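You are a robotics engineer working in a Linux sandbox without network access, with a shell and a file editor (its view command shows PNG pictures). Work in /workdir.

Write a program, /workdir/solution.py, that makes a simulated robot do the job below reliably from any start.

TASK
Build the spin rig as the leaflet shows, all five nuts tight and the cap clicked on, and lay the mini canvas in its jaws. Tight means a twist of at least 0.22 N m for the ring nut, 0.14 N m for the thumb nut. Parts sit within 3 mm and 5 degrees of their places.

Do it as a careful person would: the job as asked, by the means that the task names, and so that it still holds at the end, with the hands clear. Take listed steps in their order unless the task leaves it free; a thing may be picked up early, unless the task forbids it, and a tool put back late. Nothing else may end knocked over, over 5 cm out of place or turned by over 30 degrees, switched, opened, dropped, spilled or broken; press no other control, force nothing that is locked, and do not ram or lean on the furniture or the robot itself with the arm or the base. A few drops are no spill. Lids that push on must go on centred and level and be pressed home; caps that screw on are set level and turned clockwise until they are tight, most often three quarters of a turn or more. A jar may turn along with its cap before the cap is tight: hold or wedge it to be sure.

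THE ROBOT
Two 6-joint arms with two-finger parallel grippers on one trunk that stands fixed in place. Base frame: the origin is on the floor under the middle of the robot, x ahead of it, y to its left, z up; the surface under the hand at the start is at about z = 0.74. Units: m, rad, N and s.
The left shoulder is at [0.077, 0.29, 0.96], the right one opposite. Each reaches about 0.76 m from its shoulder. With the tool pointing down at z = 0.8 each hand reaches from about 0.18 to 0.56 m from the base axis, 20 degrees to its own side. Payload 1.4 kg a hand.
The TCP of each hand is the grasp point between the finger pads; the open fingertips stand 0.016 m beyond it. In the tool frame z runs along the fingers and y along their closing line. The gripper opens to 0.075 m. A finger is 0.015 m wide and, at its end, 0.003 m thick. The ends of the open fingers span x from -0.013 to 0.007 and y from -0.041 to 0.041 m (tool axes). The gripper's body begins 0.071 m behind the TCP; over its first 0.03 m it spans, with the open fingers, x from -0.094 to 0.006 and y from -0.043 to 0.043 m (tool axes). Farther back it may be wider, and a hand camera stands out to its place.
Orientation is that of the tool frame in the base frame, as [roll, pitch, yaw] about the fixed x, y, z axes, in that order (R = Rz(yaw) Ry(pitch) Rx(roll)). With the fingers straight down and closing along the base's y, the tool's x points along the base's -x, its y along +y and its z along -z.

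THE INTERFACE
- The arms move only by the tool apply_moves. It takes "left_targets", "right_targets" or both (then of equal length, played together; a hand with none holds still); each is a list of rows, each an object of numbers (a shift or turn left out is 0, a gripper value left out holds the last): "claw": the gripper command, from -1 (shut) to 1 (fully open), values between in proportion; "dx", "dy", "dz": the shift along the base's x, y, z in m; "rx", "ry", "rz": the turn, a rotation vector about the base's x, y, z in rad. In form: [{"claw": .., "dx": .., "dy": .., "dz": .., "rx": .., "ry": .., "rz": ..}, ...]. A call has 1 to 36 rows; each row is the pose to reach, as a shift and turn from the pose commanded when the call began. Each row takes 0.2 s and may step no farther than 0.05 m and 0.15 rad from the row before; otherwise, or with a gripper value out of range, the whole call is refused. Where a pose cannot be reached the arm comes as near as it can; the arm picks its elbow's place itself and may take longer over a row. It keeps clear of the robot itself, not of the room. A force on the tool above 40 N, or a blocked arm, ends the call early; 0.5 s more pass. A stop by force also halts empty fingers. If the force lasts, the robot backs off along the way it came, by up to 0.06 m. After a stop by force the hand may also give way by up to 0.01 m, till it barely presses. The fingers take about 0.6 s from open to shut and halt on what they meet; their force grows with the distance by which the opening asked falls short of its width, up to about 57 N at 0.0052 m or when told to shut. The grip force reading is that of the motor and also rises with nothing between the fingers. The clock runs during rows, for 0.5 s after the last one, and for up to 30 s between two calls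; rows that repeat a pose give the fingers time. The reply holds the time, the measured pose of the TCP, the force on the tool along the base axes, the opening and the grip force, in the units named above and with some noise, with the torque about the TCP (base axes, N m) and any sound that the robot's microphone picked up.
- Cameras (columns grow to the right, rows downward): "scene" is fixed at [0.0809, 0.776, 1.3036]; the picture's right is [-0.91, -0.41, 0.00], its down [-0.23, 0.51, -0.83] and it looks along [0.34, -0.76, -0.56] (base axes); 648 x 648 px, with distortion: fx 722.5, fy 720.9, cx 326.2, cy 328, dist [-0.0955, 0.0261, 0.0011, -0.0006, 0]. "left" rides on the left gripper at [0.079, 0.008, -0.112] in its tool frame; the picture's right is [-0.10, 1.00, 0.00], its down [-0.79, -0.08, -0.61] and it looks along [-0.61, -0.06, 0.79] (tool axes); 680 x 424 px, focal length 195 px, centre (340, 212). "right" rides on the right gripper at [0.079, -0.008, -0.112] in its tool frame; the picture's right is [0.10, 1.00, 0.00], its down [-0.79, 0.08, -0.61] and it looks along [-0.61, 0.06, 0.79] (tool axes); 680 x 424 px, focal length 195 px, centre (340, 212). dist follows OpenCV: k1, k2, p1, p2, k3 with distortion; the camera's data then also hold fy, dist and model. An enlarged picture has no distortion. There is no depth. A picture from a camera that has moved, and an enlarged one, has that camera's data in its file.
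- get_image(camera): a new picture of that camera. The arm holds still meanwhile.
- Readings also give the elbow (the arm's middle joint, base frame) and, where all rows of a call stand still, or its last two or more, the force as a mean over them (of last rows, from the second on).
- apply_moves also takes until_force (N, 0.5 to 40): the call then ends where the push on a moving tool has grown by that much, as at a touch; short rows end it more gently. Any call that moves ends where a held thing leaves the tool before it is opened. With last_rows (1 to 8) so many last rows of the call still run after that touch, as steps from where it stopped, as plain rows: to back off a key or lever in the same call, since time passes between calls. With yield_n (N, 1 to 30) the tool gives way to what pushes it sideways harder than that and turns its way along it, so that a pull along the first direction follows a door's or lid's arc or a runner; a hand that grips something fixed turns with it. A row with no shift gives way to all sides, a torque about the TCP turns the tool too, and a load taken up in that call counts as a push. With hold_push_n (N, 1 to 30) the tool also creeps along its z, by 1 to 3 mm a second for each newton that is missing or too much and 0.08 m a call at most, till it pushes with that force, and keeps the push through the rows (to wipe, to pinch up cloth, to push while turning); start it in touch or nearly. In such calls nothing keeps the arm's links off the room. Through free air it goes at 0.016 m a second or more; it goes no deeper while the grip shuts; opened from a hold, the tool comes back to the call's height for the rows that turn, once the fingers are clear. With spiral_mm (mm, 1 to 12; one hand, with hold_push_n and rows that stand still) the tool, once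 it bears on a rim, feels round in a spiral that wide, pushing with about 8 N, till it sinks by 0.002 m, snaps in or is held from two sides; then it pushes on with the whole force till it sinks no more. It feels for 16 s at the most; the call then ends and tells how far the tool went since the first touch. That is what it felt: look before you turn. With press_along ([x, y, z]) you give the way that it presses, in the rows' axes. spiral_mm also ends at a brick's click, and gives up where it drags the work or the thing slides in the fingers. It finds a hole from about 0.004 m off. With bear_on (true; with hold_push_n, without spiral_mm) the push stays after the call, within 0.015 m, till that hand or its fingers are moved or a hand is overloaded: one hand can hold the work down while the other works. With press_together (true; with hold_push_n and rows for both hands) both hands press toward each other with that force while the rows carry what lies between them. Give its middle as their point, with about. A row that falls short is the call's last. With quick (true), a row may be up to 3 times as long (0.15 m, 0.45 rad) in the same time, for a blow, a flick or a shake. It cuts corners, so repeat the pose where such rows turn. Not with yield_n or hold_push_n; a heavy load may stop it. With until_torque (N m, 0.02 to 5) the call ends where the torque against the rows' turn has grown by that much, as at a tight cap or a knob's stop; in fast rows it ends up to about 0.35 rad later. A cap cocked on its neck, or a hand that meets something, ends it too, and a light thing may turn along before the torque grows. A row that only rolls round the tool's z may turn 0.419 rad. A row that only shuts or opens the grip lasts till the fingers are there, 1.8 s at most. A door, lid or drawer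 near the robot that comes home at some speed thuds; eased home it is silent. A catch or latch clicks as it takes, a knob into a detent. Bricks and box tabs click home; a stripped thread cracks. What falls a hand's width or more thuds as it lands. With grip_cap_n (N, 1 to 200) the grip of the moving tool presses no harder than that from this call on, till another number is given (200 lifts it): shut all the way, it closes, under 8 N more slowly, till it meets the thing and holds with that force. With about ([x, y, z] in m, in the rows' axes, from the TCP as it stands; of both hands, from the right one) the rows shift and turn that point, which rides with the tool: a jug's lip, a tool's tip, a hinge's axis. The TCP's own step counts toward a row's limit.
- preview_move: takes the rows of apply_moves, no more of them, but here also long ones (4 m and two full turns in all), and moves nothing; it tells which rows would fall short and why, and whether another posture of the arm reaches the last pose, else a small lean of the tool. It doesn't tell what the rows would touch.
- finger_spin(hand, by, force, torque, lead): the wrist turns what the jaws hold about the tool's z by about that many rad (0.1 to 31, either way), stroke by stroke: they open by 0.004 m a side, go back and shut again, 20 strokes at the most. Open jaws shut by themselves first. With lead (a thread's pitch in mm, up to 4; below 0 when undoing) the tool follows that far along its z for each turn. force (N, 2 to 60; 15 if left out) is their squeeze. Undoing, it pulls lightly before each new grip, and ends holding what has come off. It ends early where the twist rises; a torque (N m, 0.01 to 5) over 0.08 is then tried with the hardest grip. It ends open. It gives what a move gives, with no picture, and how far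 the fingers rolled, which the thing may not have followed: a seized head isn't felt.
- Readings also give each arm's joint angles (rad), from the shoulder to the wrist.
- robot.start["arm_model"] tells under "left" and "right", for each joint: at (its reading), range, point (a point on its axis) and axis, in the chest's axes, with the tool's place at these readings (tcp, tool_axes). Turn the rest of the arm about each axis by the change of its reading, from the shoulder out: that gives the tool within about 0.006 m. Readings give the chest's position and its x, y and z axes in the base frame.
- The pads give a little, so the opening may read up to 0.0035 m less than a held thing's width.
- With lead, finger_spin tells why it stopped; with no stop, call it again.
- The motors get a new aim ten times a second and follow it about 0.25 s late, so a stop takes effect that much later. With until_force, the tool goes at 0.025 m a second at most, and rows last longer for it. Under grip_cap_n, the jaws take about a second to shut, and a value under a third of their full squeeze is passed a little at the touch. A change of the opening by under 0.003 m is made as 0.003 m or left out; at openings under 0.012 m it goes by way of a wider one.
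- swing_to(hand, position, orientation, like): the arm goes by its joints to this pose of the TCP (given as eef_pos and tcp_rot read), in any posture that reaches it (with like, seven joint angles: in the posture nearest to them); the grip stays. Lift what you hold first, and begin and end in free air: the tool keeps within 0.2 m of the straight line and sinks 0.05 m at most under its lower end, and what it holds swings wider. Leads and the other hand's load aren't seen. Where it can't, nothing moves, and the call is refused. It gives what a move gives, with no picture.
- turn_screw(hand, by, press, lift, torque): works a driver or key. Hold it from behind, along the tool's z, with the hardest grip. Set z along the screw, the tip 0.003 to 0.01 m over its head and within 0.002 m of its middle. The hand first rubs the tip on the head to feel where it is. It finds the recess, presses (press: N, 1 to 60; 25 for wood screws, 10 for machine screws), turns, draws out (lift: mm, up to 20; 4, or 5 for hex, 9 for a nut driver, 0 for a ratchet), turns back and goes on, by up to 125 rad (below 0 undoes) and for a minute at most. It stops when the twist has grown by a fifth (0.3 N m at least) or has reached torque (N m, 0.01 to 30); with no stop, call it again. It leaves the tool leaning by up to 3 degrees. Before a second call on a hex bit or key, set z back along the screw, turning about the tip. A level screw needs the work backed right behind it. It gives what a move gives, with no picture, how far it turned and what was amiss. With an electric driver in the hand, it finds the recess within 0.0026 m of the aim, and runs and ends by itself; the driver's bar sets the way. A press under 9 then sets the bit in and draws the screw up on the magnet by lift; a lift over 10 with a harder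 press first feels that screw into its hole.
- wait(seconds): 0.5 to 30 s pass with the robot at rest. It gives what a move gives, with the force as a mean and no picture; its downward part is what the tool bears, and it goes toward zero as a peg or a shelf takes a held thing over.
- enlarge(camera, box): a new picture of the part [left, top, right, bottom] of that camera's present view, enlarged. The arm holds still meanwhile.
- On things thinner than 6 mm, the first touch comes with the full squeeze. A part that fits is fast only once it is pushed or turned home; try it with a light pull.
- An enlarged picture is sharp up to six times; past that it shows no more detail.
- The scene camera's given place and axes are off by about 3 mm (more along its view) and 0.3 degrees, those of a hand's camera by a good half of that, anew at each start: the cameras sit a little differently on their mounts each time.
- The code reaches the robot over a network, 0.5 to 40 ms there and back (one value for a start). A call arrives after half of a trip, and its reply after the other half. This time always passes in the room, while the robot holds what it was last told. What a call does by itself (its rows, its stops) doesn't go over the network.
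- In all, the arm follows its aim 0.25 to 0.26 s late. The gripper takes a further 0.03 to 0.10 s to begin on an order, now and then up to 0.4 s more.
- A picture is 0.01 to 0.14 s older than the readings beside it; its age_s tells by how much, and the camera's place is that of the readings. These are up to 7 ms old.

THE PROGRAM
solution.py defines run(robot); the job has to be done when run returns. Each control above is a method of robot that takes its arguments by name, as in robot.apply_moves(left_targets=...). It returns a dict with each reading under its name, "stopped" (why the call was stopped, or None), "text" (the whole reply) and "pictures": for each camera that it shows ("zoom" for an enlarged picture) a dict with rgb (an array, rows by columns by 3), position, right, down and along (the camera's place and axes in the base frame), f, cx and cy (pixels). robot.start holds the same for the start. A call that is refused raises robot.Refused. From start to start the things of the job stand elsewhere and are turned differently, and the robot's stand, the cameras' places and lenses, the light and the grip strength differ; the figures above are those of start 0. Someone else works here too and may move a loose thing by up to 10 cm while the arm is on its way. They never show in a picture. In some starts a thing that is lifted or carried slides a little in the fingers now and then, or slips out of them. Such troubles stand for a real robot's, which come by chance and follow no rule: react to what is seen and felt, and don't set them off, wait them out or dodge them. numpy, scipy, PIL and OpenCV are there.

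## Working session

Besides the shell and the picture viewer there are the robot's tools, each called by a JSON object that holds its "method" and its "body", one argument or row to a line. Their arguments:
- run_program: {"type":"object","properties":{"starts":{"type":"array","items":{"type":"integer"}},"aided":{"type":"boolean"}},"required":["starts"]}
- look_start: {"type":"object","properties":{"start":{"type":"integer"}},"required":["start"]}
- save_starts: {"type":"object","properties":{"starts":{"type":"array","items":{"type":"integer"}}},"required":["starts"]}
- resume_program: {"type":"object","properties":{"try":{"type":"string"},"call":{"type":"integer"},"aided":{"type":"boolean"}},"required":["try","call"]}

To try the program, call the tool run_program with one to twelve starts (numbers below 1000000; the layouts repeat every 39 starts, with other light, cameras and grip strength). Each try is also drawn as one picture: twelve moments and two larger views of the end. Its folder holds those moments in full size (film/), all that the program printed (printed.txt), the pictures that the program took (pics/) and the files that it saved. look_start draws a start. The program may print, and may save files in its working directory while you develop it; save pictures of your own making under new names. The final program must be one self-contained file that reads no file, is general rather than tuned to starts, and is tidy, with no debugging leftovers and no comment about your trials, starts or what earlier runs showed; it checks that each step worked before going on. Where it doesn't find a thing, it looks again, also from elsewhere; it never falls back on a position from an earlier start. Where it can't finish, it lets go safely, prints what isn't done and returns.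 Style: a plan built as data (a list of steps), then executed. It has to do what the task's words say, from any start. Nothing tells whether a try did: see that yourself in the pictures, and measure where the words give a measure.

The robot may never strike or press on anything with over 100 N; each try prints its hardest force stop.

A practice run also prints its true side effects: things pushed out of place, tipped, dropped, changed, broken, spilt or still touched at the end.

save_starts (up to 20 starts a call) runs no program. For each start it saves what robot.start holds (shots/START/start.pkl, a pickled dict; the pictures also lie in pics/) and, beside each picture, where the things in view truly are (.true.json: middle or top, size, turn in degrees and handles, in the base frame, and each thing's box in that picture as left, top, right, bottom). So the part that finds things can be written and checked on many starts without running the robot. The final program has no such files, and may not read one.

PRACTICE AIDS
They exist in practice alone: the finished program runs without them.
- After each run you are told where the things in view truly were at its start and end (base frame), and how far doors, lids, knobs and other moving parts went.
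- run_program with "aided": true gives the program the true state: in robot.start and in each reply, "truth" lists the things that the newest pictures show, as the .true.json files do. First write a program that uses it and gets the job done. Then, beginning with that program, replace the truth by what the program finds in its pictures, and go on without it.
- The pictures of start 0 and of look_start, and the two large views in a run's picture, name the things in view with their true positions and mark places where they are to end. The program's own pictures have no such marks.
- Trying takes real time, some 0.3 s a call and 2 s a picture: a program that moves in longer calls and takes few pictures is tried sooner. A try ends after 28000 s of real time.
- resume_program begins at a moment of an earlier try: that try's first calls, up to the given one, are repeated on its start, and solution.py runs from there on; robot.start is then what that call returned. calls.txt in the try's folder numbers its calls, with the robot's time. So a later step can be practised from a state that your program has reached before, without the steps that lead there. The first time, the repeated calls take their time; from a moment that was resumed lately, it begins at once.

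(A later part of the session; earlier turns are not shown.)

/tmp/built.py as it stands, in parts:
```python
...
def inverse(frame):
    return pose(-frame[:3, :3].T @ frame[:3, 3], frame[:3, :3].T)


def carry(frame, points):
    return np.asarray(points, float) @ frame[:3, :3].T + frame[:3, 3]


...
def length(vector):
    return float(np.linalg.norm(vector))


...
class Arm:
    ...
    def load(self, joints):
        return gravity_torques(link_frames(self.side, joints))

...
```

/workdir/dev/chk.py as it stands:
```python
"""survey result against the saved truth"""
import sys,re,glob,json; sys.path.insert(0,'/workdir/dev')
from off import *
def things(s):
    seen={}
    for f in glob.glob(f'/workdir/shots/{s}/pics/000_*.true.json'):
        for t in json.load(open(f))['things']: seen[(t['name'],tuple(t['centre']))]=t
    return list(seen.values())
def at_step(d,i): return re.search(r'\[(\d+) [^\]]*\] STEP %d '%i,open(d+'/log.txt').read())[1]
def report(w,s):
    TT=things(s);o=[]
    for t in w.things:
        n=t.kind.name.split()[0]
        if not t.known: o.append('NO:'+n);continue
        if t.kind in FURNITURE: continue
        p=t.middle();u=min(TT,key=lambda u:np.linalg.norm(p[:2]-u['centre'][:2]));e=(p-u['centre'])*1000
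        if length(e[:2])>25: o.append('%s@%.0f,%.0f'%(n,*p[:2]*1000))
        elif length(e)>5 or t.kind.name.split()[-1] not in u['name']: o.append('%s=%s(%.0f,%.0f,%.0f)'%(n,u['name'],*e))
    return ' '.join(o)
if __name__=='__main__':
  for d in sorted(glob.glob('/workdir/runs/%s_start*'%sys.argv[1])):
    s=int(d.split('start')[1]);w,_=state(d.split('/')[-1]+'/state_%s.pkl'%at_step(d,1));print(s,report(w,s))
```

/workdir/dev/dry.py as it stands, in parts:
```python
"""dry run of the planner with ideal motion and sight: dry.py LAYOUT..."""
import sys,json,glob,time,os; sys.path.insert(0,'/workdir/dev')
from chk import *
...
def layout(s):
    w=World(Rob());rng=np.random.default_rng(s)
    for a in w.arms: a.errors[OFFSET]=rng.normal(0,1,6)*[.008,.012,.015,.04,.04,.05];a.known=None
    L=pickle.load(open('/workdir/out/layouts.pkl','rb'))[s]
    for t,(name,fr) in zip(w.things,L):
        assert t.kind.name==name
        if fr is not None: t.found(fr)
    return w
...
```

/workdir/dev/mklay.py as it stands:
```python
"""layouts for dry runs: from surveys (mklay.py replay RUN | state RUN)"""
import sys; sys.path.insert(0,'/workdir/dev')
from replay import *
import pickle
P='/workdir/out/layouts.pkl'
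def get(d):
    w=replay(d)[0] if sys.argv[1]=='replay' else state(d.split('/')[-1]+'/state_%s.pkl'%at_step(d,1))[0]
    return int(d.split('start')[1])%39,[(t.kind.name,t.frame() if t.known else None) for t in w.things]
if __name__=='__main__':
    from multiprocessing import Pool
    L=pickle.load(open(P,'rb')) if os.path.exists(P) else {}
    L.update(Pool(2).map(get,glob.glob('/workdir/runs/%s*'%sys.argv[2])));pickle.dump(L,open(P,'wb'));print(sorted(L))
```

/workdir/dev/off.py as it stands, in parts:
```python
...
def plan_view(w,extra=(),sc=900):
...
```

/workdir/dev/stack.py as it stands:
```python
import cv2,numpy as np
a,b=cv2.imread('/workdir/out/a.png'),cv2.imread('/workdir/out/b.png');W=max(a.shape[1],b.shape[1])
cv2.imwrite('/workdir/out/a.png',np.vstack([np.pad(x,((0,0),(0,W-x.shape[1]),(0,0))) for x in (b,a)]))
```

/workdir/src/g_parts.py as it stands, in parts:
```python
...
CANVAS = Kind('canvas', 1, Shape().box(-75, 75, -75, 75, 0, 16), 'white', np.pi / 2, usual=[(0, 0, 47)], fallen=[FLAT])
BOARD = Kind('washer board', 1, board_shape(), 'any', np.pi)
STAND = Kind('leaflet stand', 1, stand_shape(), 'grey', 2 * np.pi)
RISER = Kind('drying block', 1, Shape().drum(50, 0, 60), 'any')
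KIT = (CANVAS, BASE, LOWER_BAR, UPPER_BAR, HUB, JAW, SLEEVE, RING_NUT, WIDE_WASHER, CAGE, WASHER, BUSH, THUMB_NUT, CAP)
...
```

```bash
cd /workdir; python dev/mklay.py state 060 >/dev/null; python dev/mklay.py state 061 > /dev/null; for d in runs/06[01]_*; do echo "${d##*start} peers $(grep -c peer $d/log.txt) $(grep -h 'MISSING\|TRUE\|CRASH\|TROUBLE\|  !' $d/log.txt | cut -c1-200 | tr '\n' ' ')"; done | grep -v "peers 0 .*MISSING \[\] $"
```

```text
10 peers 9 [93 256s c117] MISSING [] 
17 peers 6 [74 278s c209] MISSING [] 
20 peers 1 [51 156s c123] MISSING [] 
24 peers 0 [24 40s c38] MISSING ['leaflet stand'] [26 40s c38] TRUE  
35 peers 8 [85 333s c234] MISSING [] 
```

```bash
cd /workdir; (nohup python dev/dry.py 10 17 35 34 20 21 22 23 24 25 26 27 28 29 30 31 32 33 36 37 38 14 9 > /tmp/dry.txt 2>&1 &); cat > /tmp/a.py <<'E'
import sys; sys.path.insert(0,'/workdir/dev')
from dry import *
L=pickle.load(open('out/layouts.pkl','rb'))
for s in sorted(L):
    c=L[s][0][1];o=[]
    for n,fr in L[s][1:]:
        if fr is None: o.append('NO '+n);continue
        if n in('drying block','leaflet stand','washer board'): continue
        p=carry(inverse(c),fr[:3,3]);r=min(length(fr[:2,3]-x[:2]) for x in SHOULDERS.values())
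        if np.abs(p[:2]).max()<.12 and r>length(c[:2,3]-(.06,.3))-.05 or r>.64: o.append('%s r%.0f c%.0f e%.0f'%(n,r*1000,length(p[:2])*1000,np.abs(p[:2]).max()*1000-75))
    if o: print(s,'canvas r%.0f'%(1000*length(c[:2,3]-(.06,.3))),o)
ims=[]
for s in (10,17,18,20,35,34):
    im=plan_view(layout(s),sc=560)[30:330,20:350].copy();cv2.putText(im,str(s),(5,20),0,.7,(0,0,0),2);ims.append(im)
cv2.imwrite('out/a.png',np.vstack([np.hstack(ims[:3]),np.hstack(ims[3:])]))
E
python /tmp/a.py; grep -h peer runs/060_start10/log.txt runs/061_start35/log.txt | cut -c1-60
```

```text
1 canvas r505 ['thumb nut r488 c104 e29']
10 canvas r530 ['thumb nut r675 c997 e851']
11 canvas r534 ['ring nut r705 c707 e626', 'thumb nut r662 c131 e55']
17 canvas r553 ['thumb nut r658 c106 e31']
18 canvas r543 ['thumb nut r581 c101 e25']
24 canvas r482 ['NO leaflet stand']
29 canvas r581 ['thumb nut r558 c97 e18']
30 canvas r717 ['thumb nut r681 c134 e59']
34 canvas r591 ['upper bar r561 c107 e29', 'jaw r658 c593 e512']
38 canvas r618 ['ring nut r661 c380 e299']
[48 125s c99] peer [571.1 439.3] left 134 338 187
[52 159s c101] peer [571.1 439.3] left 134 151 65
[56 165s c103] peer [571.1 439.3] left 134 86 28
[60 172s c105] peer [571.1 439.3] left 134 58 21
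[65 182s c107] peer [571.1 439.3] right 134 37 10
[71 201s c110] peer [650. 420.] left 52 307 161
[77 221s c112] peer [650. 140.] left 196 123 79
[83 234s c114] peer [ 650. -140.] right 224 240 196
[88 250s c116] peer [ 650. -420.] right 192 368 345
[46 118s c98] peer [509.1 295. ] left 192 342 169
[51 153s c114] peer [509.1 295. ] left 192 173 95
[55 174s c131] peer [509.1 295. ] right 192 78 32
[61 207s c148] peer [509.1 295. ] left 192 46 14
[67 238s c165] peer [509.1 295. ] left 192 32 1
[72 262s c184] peer [650. 420.] left 139 349 294
[76 283s c201] peer [650. 140.] left 237 276 234
[80 304s c219] peer [ 650. -140.] right 187 155 133
```

View /workdir/out/a.png

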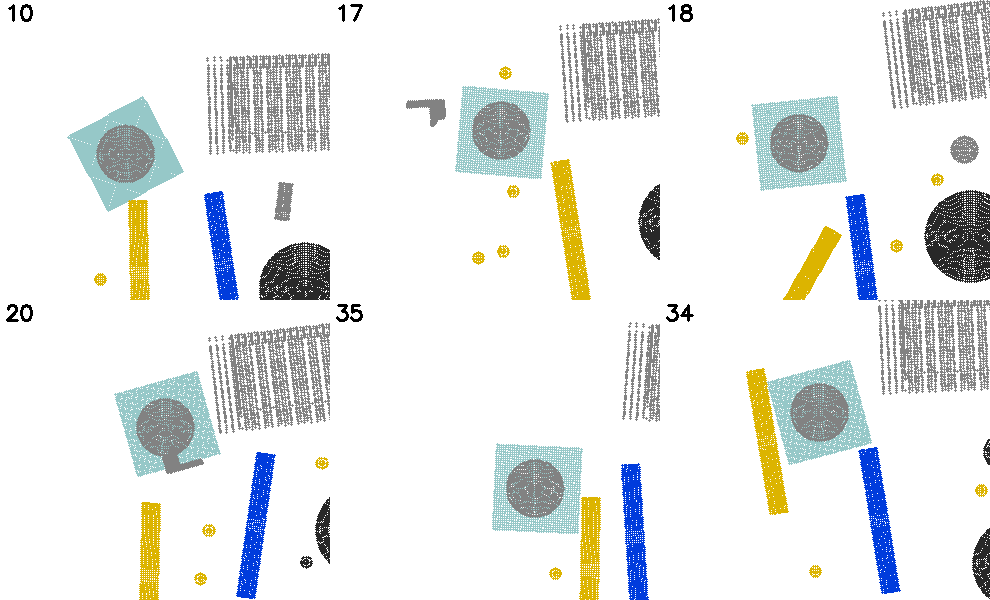

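```bash
cd /workdir && cat /tmp/dry.txt; ps aux | grep -E "dry|guard" | head; wc -l src/*.py
```

```text
agent    11518  0.0  0.0   4320  2672 ?        S    12:23   0:00 grep -E dry|guard
    98 src/a_head.py
   130 src/b_shape.py
   184 src/c_view.py
    86 src/d_robot.py
    80 src/e_belief.py
   224 src/f_arm.py
    98 src/g_parts.py
   166 src/h_world.py
   246 src/i_find.py
   196 src/j_move.py
   219 src/k_look.py
   154 src/l_grasp.py
   200 src/m_handle.py
   168 src/n_mount.py
    66 src/o_rotor.py
   209 src/p_fetch.py
    69 src/p_room.py
   145 src/q_screw.py
   144 src/z_plan.py
  2882 total
A stop of one hand resets the commanded pose of BOTH hands. Checkpoint 041 call 522 = ring nut tight (set right arm .command=None after restore).
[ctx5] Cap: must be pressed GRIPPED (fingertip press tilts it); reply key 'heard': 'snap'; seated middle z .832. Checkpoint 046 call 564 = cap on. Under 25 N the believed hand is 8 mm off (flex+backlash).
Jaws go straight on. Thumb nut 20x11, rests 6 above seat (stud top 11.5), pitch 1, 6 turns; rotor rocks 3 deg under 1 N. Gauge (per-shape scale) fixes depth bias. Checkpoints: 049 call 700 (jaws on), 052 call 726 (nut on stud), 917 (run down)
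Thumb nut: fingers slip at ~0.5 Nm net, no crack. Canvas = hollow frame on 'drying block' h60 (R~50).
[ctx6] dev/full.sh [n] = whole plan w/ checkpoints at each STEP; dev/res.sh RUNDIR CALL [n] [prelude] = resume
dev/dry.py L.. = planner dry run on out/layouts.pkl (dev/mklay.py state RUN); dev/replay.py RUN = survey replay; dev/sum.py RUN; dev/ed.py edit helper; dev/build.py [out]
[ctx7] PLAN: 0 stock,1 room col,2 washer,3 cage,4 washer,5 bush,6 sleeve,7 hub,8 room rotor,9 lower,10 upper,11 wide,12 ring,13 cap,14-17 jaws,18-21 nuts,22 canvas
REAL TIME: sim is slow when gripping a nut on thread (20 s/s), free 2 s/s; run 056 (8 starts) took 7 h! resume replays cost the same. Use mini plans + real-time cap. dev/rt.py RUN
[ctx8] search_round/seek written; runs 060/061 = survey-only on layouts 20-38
```

```bash
cd /workdir && cat src/z_plan.py src/k_look.py src/g_parts.py
```

```text
# ---------------------------------------------------------------- the plan

def take_stock(world, step):
    """Finds the base and the parts."""
    if not world.one(BASE).known:
        for arm in world.arms:
            find_camera(world, arm)
    seek(world, [thing for thing in world.things if thing.kind in KIT], LIKELY)
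    if not world.one(BASE).known:
        raise Trouble('the base was not found')


def slip_on(world, step):
    mating = best_mating(world, fetch(world, step), step)
    with suppress(Dropped):
        mating.start()
        mating.sink(step.rest + as_held(mating.arm).hover)
    mating.leave(step.rest)


def screw_on(world, step):
    def slack_nuts():
        return [nut for nut in world.all(step.kind) if nut.fitted and not nut.tight]
    if not slack_nuts():
        slip_on(world, step)
    CHECKPOINT(world)
    tighten(world, step, slack_nuts()[0])


def click_on(world, step):
    mating = best_mating(world, fetch(world, step), step)
    mating.start()
    mating.arm.heard = ''
    mating.feel_height()
    mating.sink(step.rest)
    if not mating.press():
        raise Trouble('the %s did not click' % step.kind.name)
    mating.release()


def lay_in(world, step):
    arm = fetch(world, step)
    mating, seat = best_laying(world, arm, step)
    mating.start()
    mating.sink(step.rest)
    drop = gap(seat @ as_held(arm).tool, mating.seat @ as_held(arm).tool)[2]
    open_hand(arm)
    glide(arm, raised(arm.frame(), drop), 0.004)
    mating.seat = seat
    mating.leave()


def stand_back(world, step):
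    free_hands(world, keep=False)
    for arm in world.arms:
        park(world, arm)


class Step:
    """One thing to do with a part. It may catch at heights above its seat and comes to rest at another, all in mm."""

    def __init__(self, action, kind=None, seats=(), catches=(), rest=0.0, pitch=0.0, twist=0.0):
        self.action, self.kind, self.seats, self.twist = action, kind, seats, twist
        self.catches, self.rest, self.pitch = np.multiply(catches, MM), rest * MM, pitch * MM
        self.thread = 2 * np.pi * rest / pitch if pitch else 0.0

    def __str__(self):
        return self.action.__name__.replace('_', ' ') + (' (%s)' % self.kind.name if self.kind else '')


def on(carrier, z, x=0.0, yaws=range(0, 360, 15)):
    return [Seat(carrier, np.array([upright(x * MM, 0, z * MM, yaw * DEG) for yaw in yaws]))]


JAW_SEATS = [seat for bar in BARS for x, yaw in ((92.7, 0), (-92.7, 180)) for seat in on(bar, 10, x, [yaw])]
STUD_SEATS = [seat for bar in BARS for x in (113, -113) for seat in on(bar, 15.5, x)]
STAND_BACK = Step(stand_back)
PLAN = [
    Step(take_stock),
    Step(make_room_for_column),
    Step(slip_on, WASHER, on(BASE, 30), (62, 56)),
    Step(slip_on, CAGE, on(BASE, 35), (57, 51)),
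    Step(slip_on, WASHER, on(BASE, 41), (51, 45)),
    Step(slip_on, BUSH, on(BASE, 46), (46, 40)),
    Step(slip_on, SLEEVE, on(BASE, 10), (82, 36, 20)),
    Step(slip_on, HUB, on(BASE, HUB_SEAT), (46, 38)),
    Step(make_room_for_rotor),
    Step(slip_on, LOWER_BAR, on(HUB, 8, yaws=(0, 180)), (38, 31, 6)),
    Step(slip_on, UPPER_BAR, on(LOWER_BAR, 0, yaws=(90, -90)), (33, 26, 5)),
    Step(slip_on, WIDE_WASHER, on(HUB, 18), (28, 21)),
    Step(screw_on, RING_NUT, on(HUB, 22), (24, 17.5), rest=4.5, pitch=1.5, twist=0.22),
    Step(click_on, CAP, on(BASE, 86), (6,), rest=1.5),
    *[Step(slip_on, JAW, JAW_SEATS, (17, 5))] * 4,
    *[Step(screw_on, THUMB_NUT, STUD_SEATS, (11.5, 9.5), rest=6, pitch=1, twist=0.14)] * 4,
    Step(lay_in, CANVAS, on(HUB, 46, yaws=range(0, 360, 90)), (12,)),
]


# ---------------------------------------------------------------- carrying out the plan

ATTEMPTS = 8
PATIENCE = 4200  # seconds on the robot's clock, after which no step is tried again


def free_hands(world, keep):
    """Takes both hands into free air. What they hold is put down, unless it is to be kept."""
    for arm in world.arms:
        back_off(world, arm)
    world.settle_rotor()
    for arm in world.arms:
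        if arm.held and not keep:
            set_down(world, arm, free_spots(world, arm.held, 8))


def accomplish(world, step):
    """Tries a step till it has worked, keeping less distance each time that there was no room. Tells whether it has."""
    caution = 1.0
    for attempt in range(ATTEMPTS):
        for arm in world.arms:
            arm.caution = caution
        try:
            if attempt:
                free_hands(world, keep=step.kind is CANVAS or bool(step.seats) and attempt % 2)
            step.action(world, step)
            return True
        except (Trouble, world.robot.Refused) as trouble:
            print('%s: %s' % (step, trouble))
            LOG('TROUBLE', TRACE())
            CHECKPOINT(world)
            caution *= 0.45 if isinstance(trouble, NoRoom) else 1
        if step is not STAND_BACK and max(arm.clock for arm in world.arms) > PATIENCE:
            break
    return False


def execute(world, steps):
    """Goes through the steps as far as they work, clears the hands and tells what is left."""
    left = list(itertools.dropwhile(lambda step: accomplish(world, step), steps))
    accomplish(world, STAND_BACK)
    print('Not done: ' + '; '.join(map(str, left)) if left else 'The spin rig is built and the canvas lies in its jaws.')


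def run(robot):
    execute(World(robot), PLAN)
# ---------------------------------------------------------------- looking

# Where the left hand looks from: position, heading, tilt. The right hand's places are mirrored.
VIEWPOINTS = (
    (((0.36, -0.03, 0.93), 0.8, 0), ((0.33, 0.16, 0.93), -1.7, 0), ((0.30, 0.12, 0.98), -0.5, 0),
     ((0.30, 0.30, 0.98), 0, 0), ((0.45, 0.28, 0.97), 0, 0.1), ((0.42, 0.42, 0.97), -0.9, 0.3)),
    (((0.56, 0.28, 1.0), 0, 0.5), ((0.52, 0.48, 0.97), 0.2, 0.3), ((0.33, 0.50, 0.96), 0.3, 0), ((0.50, 0.05, 1.0), -0.2, 0.2)))
PATCH = 0.17
PATCHES = [(x, y) for x in (0.65, 0.45, 0.27) for y in (0.42, 0.14, -0.14, -0.42)]
FINGER_BOX = [270, 160, 410, 247]
Outlook = namedtuple('Outlook', 'arm joints clarity')
Outlook.__doc__ = 'A posture of an arm, and how clearly its camera shows each of some spots from there.'


def box_round(arm, points):
    """The part of the camera's view that shows these points."""
    lens = arm.lens
    pixels = np.clip(lens.project(carry(inverse(arm.camera.frame()), points)), 0, (lens.width, lens.height))
    low, high = pixels.min(axis=0), pixels.max(axis=0)
    size = np.array([lens.width, lens.height]) * np.clip(((high - low) / (lens.width, lens.height)).max(), 1 / 3.4, 1)
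    corner = np.clip((low + high - size) / 2, 0, (lens.width, lens.height) - size)
    return [int(value) for value in (*corner, *(corner + size))]


def close_up(arm, point, radius):
    """An enlarged picture of a ball in the room."""
    return arm.picture(box_round(arm, point + radius * np.vstack([arm.camera.frame()[:3, :2].T, -arm.camera.frame()[:3, :2].T])))


def in_sight(world, arm, view, things, most):
    """Those of the things that this view should show well."""
    back, blockers = inverse(arm.camera.frame()), world.blockers(arm, things)
    counts = {}
    for thing in things:
        frame = back @ thing.frame()
        if thing.kind.large or frame[2, 3] > 0.05 and view.holds(view.project(carry(frame, thing.shape.ball[0])), 8):
            near = [item for item in blockers if may_cover(thing.shape, frame, *item[:2])]
            counts[thing] = len(visible_edges(Term(view, thing.shape, frame, near))[0])
    return [thing for thing in sorted(counts, key=lambda thing: -counts[thing])[:most] if counts[thing] >= 20]


def take_bearings(world, arm, view):
    """Learns from the things in a wide picture where the camera stands, and tells which of them are plainly not there."""
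    things = in_sight(world, arm, view, [thing for thing in world.things if thing.known and thing.kind not in (STAND, RISER)
                                         and not thing.rides_on(arm)], 8)
    if not things:
        return []
    sighting = world.sight(arm, [view], things, draws=1200)
    sure = len(world.believe(sighting, 0.6)) > len(things) / 2
    return [thing for thing in things if sure and sighting.support[thing] < 0.3 and sighting.count[thing] >= FEW_POINTS]


def shoot(world, arm, view):
    take_bearings(world, arm, view)
    return Shot(world, arm, view)


def find_camera(world, arm):
    """Learns how the camera sits on the hand from where it sees the open fingers."""
    world.believe(world.sight(arm, [arm.picture(FINGER_BOX)], list(arm.fingers.values()),
                              ((2, 6), (2, 3), (1, 3), (0, 3), (0, 2)), draws=0))


def find_base(world, arm, view):
    """Finds the base with an arm whose errors are not known yet."""
    base, shot, best = world.one(BASE), Shot(world, arm, view), (0.65, None)
    for guess in Sweep([shot], 0.008).guesses(BASE, np.eye(4), 3, True):
        base.put(None, guess.frame, doubts(20, 0.1, 0.05, 0))
        sighting = world.sight(arm, [shot.view], [base], draws=1500)
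        if sighting.count[base] > 40 and sighting.support[base] > best[0]:
            best = sighting.support[base], guess.frame
    if best[1] is not None:
        base.put(None, best[1], doubts(20, 0.1, 0.05, 0))
        base.known = bool(world.believe(world.sight(arm, [shot.view], [base], draws=1500)))


def look_round(world, arm):
    """The shots that an arm can take where it stands: one, or none while it has nothing to take its bearings from."""
    view = arm.picture()
    if not any(thing.known for thing in world.things):
        find_base(world, arm, view)
    return [shoot(world, arm, view)] if any(thing.known for thing in world.things) else []


def tour(world, viewpoints):
    """Shots of the table from these places, taken by one arm after the other."""
    shots = []
    for arm, sign in zip(world.arms, (1, -1)):
        for (x, y, z), heading, tilt in viewpoints:
            goal = arm.in_range(arm.joints_for(hand_pose((x, sign * y, z), sign * heading, tilt)))
            if room_on_way(world, arm, goal[None])[0] > 0.015:
                travel(world, arm, goal)
                shots += look_round(world, arm)
        park(world, arm)
    return shots


def review(world, shots):
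    """The shots with their cameras placed anew by all that has been found since they were taken."""
    stances, reviewed = [arm.stance() for arm in world.arms], []
    for shot in shots:
        shot.arm.take_stance(*shot.stance)
        reviewed.append(shoot(world, shot.arm, shot.view))
        shot.arm.take_stance(*stances[world.arms.index(shot.arm)])
    return reviewed


def all_known(things):
    return all(thing.known for thing in things)


def survey(world, needed):
    """Looks over the whole table, from more and more places, till the needed things are found. Returns the shots."""
    shots, wanted = [], [thing for thing in world.things if thing.kind not in (BOARD, RISER)]
    for stage, viewpoints in enumerate(VIEWPOINTS):
        if all_known(needed):
            break
        shots += tour(world, viewpoints)
        if not world.one(STAND).known:
            census(world, shots, [thing for thing in wanted if thing.kind.large or thing.kind in (HUB, JAW, SLEEVE)], 0.85)
            shots = review(world, review(world, shots))
        census(world, shots, wanted, SURE, fallen=stage > 0 or len(needed) == 1)
        find_supports(world, shots)
    return shots


def bare_spots(world, place):
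    """Spots just above the table, round a place, where a small thing could lie."""
    steps = np.arange(-PATCH, PATCH, 0.015)
    spots = np.array([(place[0] + x, place[1] + y, TABLE_Z + 0.006) for x in steps for y in steps if np.hypot(x, y) < PATCH])
    for thing in world.things:
        if thing.known and thing.kind is not BOARD:
            spots = spots[thing.shape.distance(carry(inverse(thing.frame()), spots + 0.017 * UP)) > 0.012]
    return spots[(spots[:, 0] > 0.17) & (np.linalg.norm(np.abs(spots[:, :2]) - SHOULDERS['left'][:2], axis=1) < 0.73)]


def outlooks(world, arm, spots):
    """Postures in free air, drawn at random, in which the arm's camera faces these spots from near."""
    middle = spots.mean(axis=0)
    joints = world.rng.uniform((-0.8, -0.4, 0, -1.35, -1.0, -1.85), (0.8, 1.7, 1, 1.35, 1.0, 1.85), (20000, 6))
    joints[:, 0] += np.arctan2(*(middle - SHOULDERS[arm.side])[1::-1])
    joints[:, 2] = 0.6 + 2 * joints[:, 2] ** 2
    cameras = arm.tool_at(joints) @ arm.camera.local
    rays = middle - cameras[:, :3, 3]
    far = np.linalg.norm(rays, axis=1)
    facing = np.flatnonzero((far < 0.34) & (rays[:, 2] < -0.11) & (np.sum(rays * cameras[:, :3, 2], axis=1) > 0.7 * far))[:250]
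    hand = [(shape, inverse(arm.camera.frame()) @ frame, 0.003) for shape, frame in world.robot_solids(arm)[3:]]
    solids = [(thing.shape, thing.frame()) for thing in world.things if thing.known and thing.shape.ball[1] > 0.03
              and length(thing.middle() - middle) < PATCH + thing.shape.ball[1] and thing.kind not in (BASE, BOARD)]
    for index in facing[room_on_way(world, arm, joints[facing]) > 0.02] if len(facing) else ():
        back = inverse(cameras[index])
        seen = carry(back, spots)
        steepness = (cameras[index, 2, 3] - TABLE_Z) / np.linalg.norm(seen, axis=1)
        shown = (seen[:, 2] > 0.08) & arm.lens.holds(arm.lens.project(seen), 15) & (steepness > 0.4)
        shown[shown] = unhidden(seen[shown], hand + [(shape, back @ frame, 0.004) for shape, frame in solids + [TRUNK[0][:2]]])
        yield Outlook(arm, joints[index], shown * np.sqrt(steepness))


def search_round(world, needed, place, looks):
    """Takes close-ups of the table round a place, each from where it shows most that was hidden, till the needed things are found."""
    shots, spots, reach = [], bare_spots(world, place), PATCH + 0.13
    if all_known(needed) or not len(spots):
        return shots
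    options, unseen = [outlook for arm in world.arms for outlook in outlooks(world, arm, spots)], np.ones(len(spots))
    while options and len(shots) < 2 * looks and not all_known(needed):
        arm, joints, clarity = max(options, key=lambda outlook: outlook.clarity @ unseen)
        LOG('peer', np.multiply(place, 1000), arm.side, len(options), np.sum(unseen == 1), np.sum(clarity[unseen == 1] > 0))
        go_before(world, arm, arm.tool_at(joints))
        news = spots[clarity * unseen > 0.3 * np.max(clarity * unseen) - 1e-9]
        shots += [Shot(world, arm, arm.picture(box)) for box in (None, box_round(arm, np.vstack([news - 0.02, news + 0.02])))]
        census(world, shots, needed, SURE, (np.subtract(place, reach), np.add(place, reach)), fallen=True)
        unseen[clarity > 0] *= 0.02
    return shots


def seek(world, needed, least):
    """Looks for things where they were last, all over the table, round the canvas and patch by patch; in the end this merit will do."""
    def search_near(things):
        return [shot for thing in things if thing.frame()[2, 3] for shot in search_round(world, needed, thing.middle()[:2], 5)]
    shots = search_near([thing for thing in needed if not thing.known]) + survey(world, needed) + search_near(world.all(CANVAS))
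    for place in PATCHES:
        shots += search_round(world, needed, place, 1)
    census(world, shots, needed, least, fallen=True)
    find_supports(world, shots)


def find_near(world, arm, view, thing):
    """Looks for a thing round the place where it was, in a picture that the arm has just taken. Tells whether it is there."""
    place, reach = thing.middle()[:2], 0.13 + 2 * thing.shape.ball[1]
    thing.lose()
    census(world, [Shot(world, arm, view)], [thing], 0.88, (place - reach, place + reach), fallen=True)
    LOG('NEAR', thing.kind.name, thing.known, (thing.middle()[:2] - place) * 1000, thing.frame()[2, 2:])
    return thing.known


def notice_changes(world, arm):
    """Takes bearings, and follows those things in sight that have been moved."""
    view = arm.picture()
    for thing in take_bearings(world, arm, view):
        frame = thing.frame()
        if thing.parent is None and thing.kind in KIT and not find_near(world, arm, view, thing):
            thing.found(frame)


def go_before(world, arm, tool):
    """Takes the hand to this pose, with the other arm out of the way, and looks round."""
    if not arm.partner.grasp:
        park(world, arm.partner)
    travel(world, arm, arm.joints_for(tool))
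    notice_changes(world, arm)


def find_again(world, arm, thing):
    """Looks for a thing in what the arm sees now, else from elsewhere. Tells whether it was found."""
    if not find_near(world, arm, arm.picture(), thing):
        for hand in (arm, arm.partner):
            back_off(world, hand)
        seek(world, [thing], PASSABLE)
    return thing.known
# ---------------------------------------------------------------- the kit

def ring_shape(outer, inner, height):
    return Shape().drum(outer, 0, height).circle(inner, height).circle(inner, 0)


def hub_shape():
    shape = Shape().drum(29, 0, 8).drum(10.6, 8, 38, rims='foot').drum(9, 38, 39.5, rims='top', sides=False).circle(7.2, 39.5)
    for x in (-23, 23):
        shape.drum(2.5, 8, 13.4, x)
    return shape


def bar_shape(notch_on_top):
    shape = Shape().box(-128, -15.4, -15, 15, 0, 10).box(15.4, 128, -15, 15, 0, 10)
    shape.box(-15.4, 15.4, -15, 15, *((0, 5) if notch_on_top else (5, 10))).circle(11.2, 5 if notch_on_top else 10)
    for sign in (-1, 1):
        shape.drum(3, 10, 26, sign * 113, rims='foot').circle(2, 27, sign * 113)
        shape.drum(2.5, 10, 14, sign * 92)
        if notch_on_top:
            shape.circle(3.1, 10, sign * 23)
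    return shape


def jaw_shape():
    shape = Shape().box(-31.5, -10, -11, 11, 0, 28).box(-10, 31.5, -11, 11, 0, 5.5)
    return shape.prism([(-17, 28), (-10, 28), (-10, 40), (-13.5, 40), (-17, 36)], -11, 11).circle(2.9, 5.5, -0.7).circle(3.55, 5.5, 20.2)


RIBS = np.array([-79.5, -26.5, 26.5, 79.5])


def board_shape():
    shape = Shape().box(-107.5, 107.5, -29, 29, 0, 4)
    for x in RIBS:
        shape.box(x - 3, x + 3, -23, 23, 4, 12)
    return shape


def stand_shape():
    shape = Shape().prism([(0, 0), (3, 0), (153, 259), (150, 260)], -210, 210).block(3, 170, -210, 210, 0, 3)
    return shape.hull([(x, y, z) for x, z in ((3, 0), (170, 0), (150, 255)) for y in (-170, 170)])


def lying(shape, roll=0.0, pitch=0.0, above=0.0):
    """The pose of a shape that is turned by these degrees and rests so many mm above the table, its middle over the origin."""
    rotation = turn((0, pitch * DEG, 0)) @ turn((roll * DEG, 0, 0))
    middle = rotation @ (0, 0, shape.ball[0][2])
    return pose((-middle[0], -middle[1], above * MM - (shape.skin(0.004) @ rotation[2]).min()), rotation)


class Kind:
    """A sort of thing. period is the turn after which it looks the same, 0 if it is round; usual and fallen tell how it may lie."""

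    def __init__(self, name, count, shape, colour, period=0.0, usual=((0, 0, 0),), fallen=()):
        self.name, self.count, self.shape, self.colour, self.period = name, count, shape, colour, period
        self.large = shape.ball[1] > 0.07
        self.usual, self.fallen = ([lying(shape, *way) for way in ways] for ways in (usual, fallen))
        self.on_plate = [lying(shape, roll, pitch, PLATE_TOP) for roll, pitch, _ in {FLAT, *fallen}]

    def on_rib(self, frame):
        return len(self.usual) > 1 and abs(carry(frame, self.shape.ball[0])[2] - TABLE_Z - 0.014) < 0.006

    def doubts_at(self, frame, sideways):
        """How well the pose of a thing is known that was found lying so."""
        if self.on_rib(frame):
            return doubts(sideways, 1.5, 6, 20)
        if abs(frame[2, 2]) < 0.9998:
            return doubts(sideways, 2 if frame[2, 2] > 0.5 else 0.5, 2, 10)
        return doubts(sideways, 0.15, 0.1, 3 if self.large else 7)


HUB_SEAT, PLATE_TOP = 46, 10
ON_RIB = ((0, 0, 12), (0, 25, 4))
FLAT, ON_EDGE = (0, 0, 0), (90, 0, 0)
BASE = Kind('base', 1, Shape().drum(80, 0, 10).drum(18, 10, 29).circle(17, 30).drum(4, 30, 86)
            .drum(2.8, 86, 91, rims='top').circle(1.9, 92), 'dark')
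WASHER = Kind('bearing washer', 2, ring_shape(16, 4.4, 5), 'grey', usual=ON_RIB, fallen=[FLAT])
CAGE = Kind('ball cage', 1, Shape().drum(16, 1, 5).circle(4.4, 5).circle(4.4, 1).drum(3, 0, 1, rims='none', sides=False), 'yellow', usual=ON_RIB, fallen=[FLAT])
BUSH = Kind('bush', 1, ring_shape(7, 4.15, 38), 'bronze', fallen=[ON_EDGE])
SLEEVE = Kind('splash sleeve', 1, ring_shape(23, 18.5, 34), 'grey', fallen=[ON_EDGE])
HUB = Kind('hub', 1, hub_shape(), 'dark', np.pi, fallen=[(121.5, 0, 0)])
LOWER_BAR = Kind('lower bar', 1, bar_shape(True), 'blue', np.pi)
UPPER_BAR = Kind('upper bar', 1, bar_shape(False), 'yellow', np.pi)
WIDE_WASHER = Kind('wide washer', 1, ring_shape(20, 11, 4), 'grey', usual=ON_RIB, fallen=[FLAT])
RING_NUT = Kind('ring nut', 1, ring_shape(17.5, 11.05, 12), 'red', fallen=[ON_EDGE])
CAP = Kind('cap', 1, Shape().drum(9, 0, 9).drum(4, 9, 11, rims='none', sides=False), 'dark', fallen=[ON_EDGE])
JAW = Kind('jaw', 4, jaw_shape(), 'grey', 2 * np.pi, fallen=[ON_EDGE, (-90, 0, 0), (0, -90, 0)])
THUMB_NUT = Kind('thumb nut', 4, ring_shape(9.3, 3.25, 11), 'yellow', fallen=[ON_EDGE])
CANVAS = Kind('canvas', 1, Shape().box(-75, 75, -75, 75, 0, 16), 'white', np.pi / 2, usual=[(0, 0, 47)], fallen=[FLAT])
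BOARD = Kind('washer board', 1, board_shape(), 'any', np.pi)
STAND = Kind('leaflet stand', 1, stand_shape(), 'grey', 2 * np.pi)
RISER = Kind('drying block', 1, Shape().drum(50, 0, 60), 'any')
KIT = (CANVAS, BASE, LOWER_BAR, UPPER_BAR, HUB, JAW, SLEEVE, RING_NUT, WIDE_WASHER, CAGE, WASHER, BUSH, THUMB_NUT, CAP)
BARS = (LOWER_BAR, UPPER_BAR)
APT_TO_LEAN = BARS + (JAW, HUB)
REVERSIBLE = (WASHER, CAGE, BUSH, SLEEVE, WIDE_WASHER, RING_NUT, THUMB_NUT)
FURNITURE = (STAND, BOARD, RISER)
```

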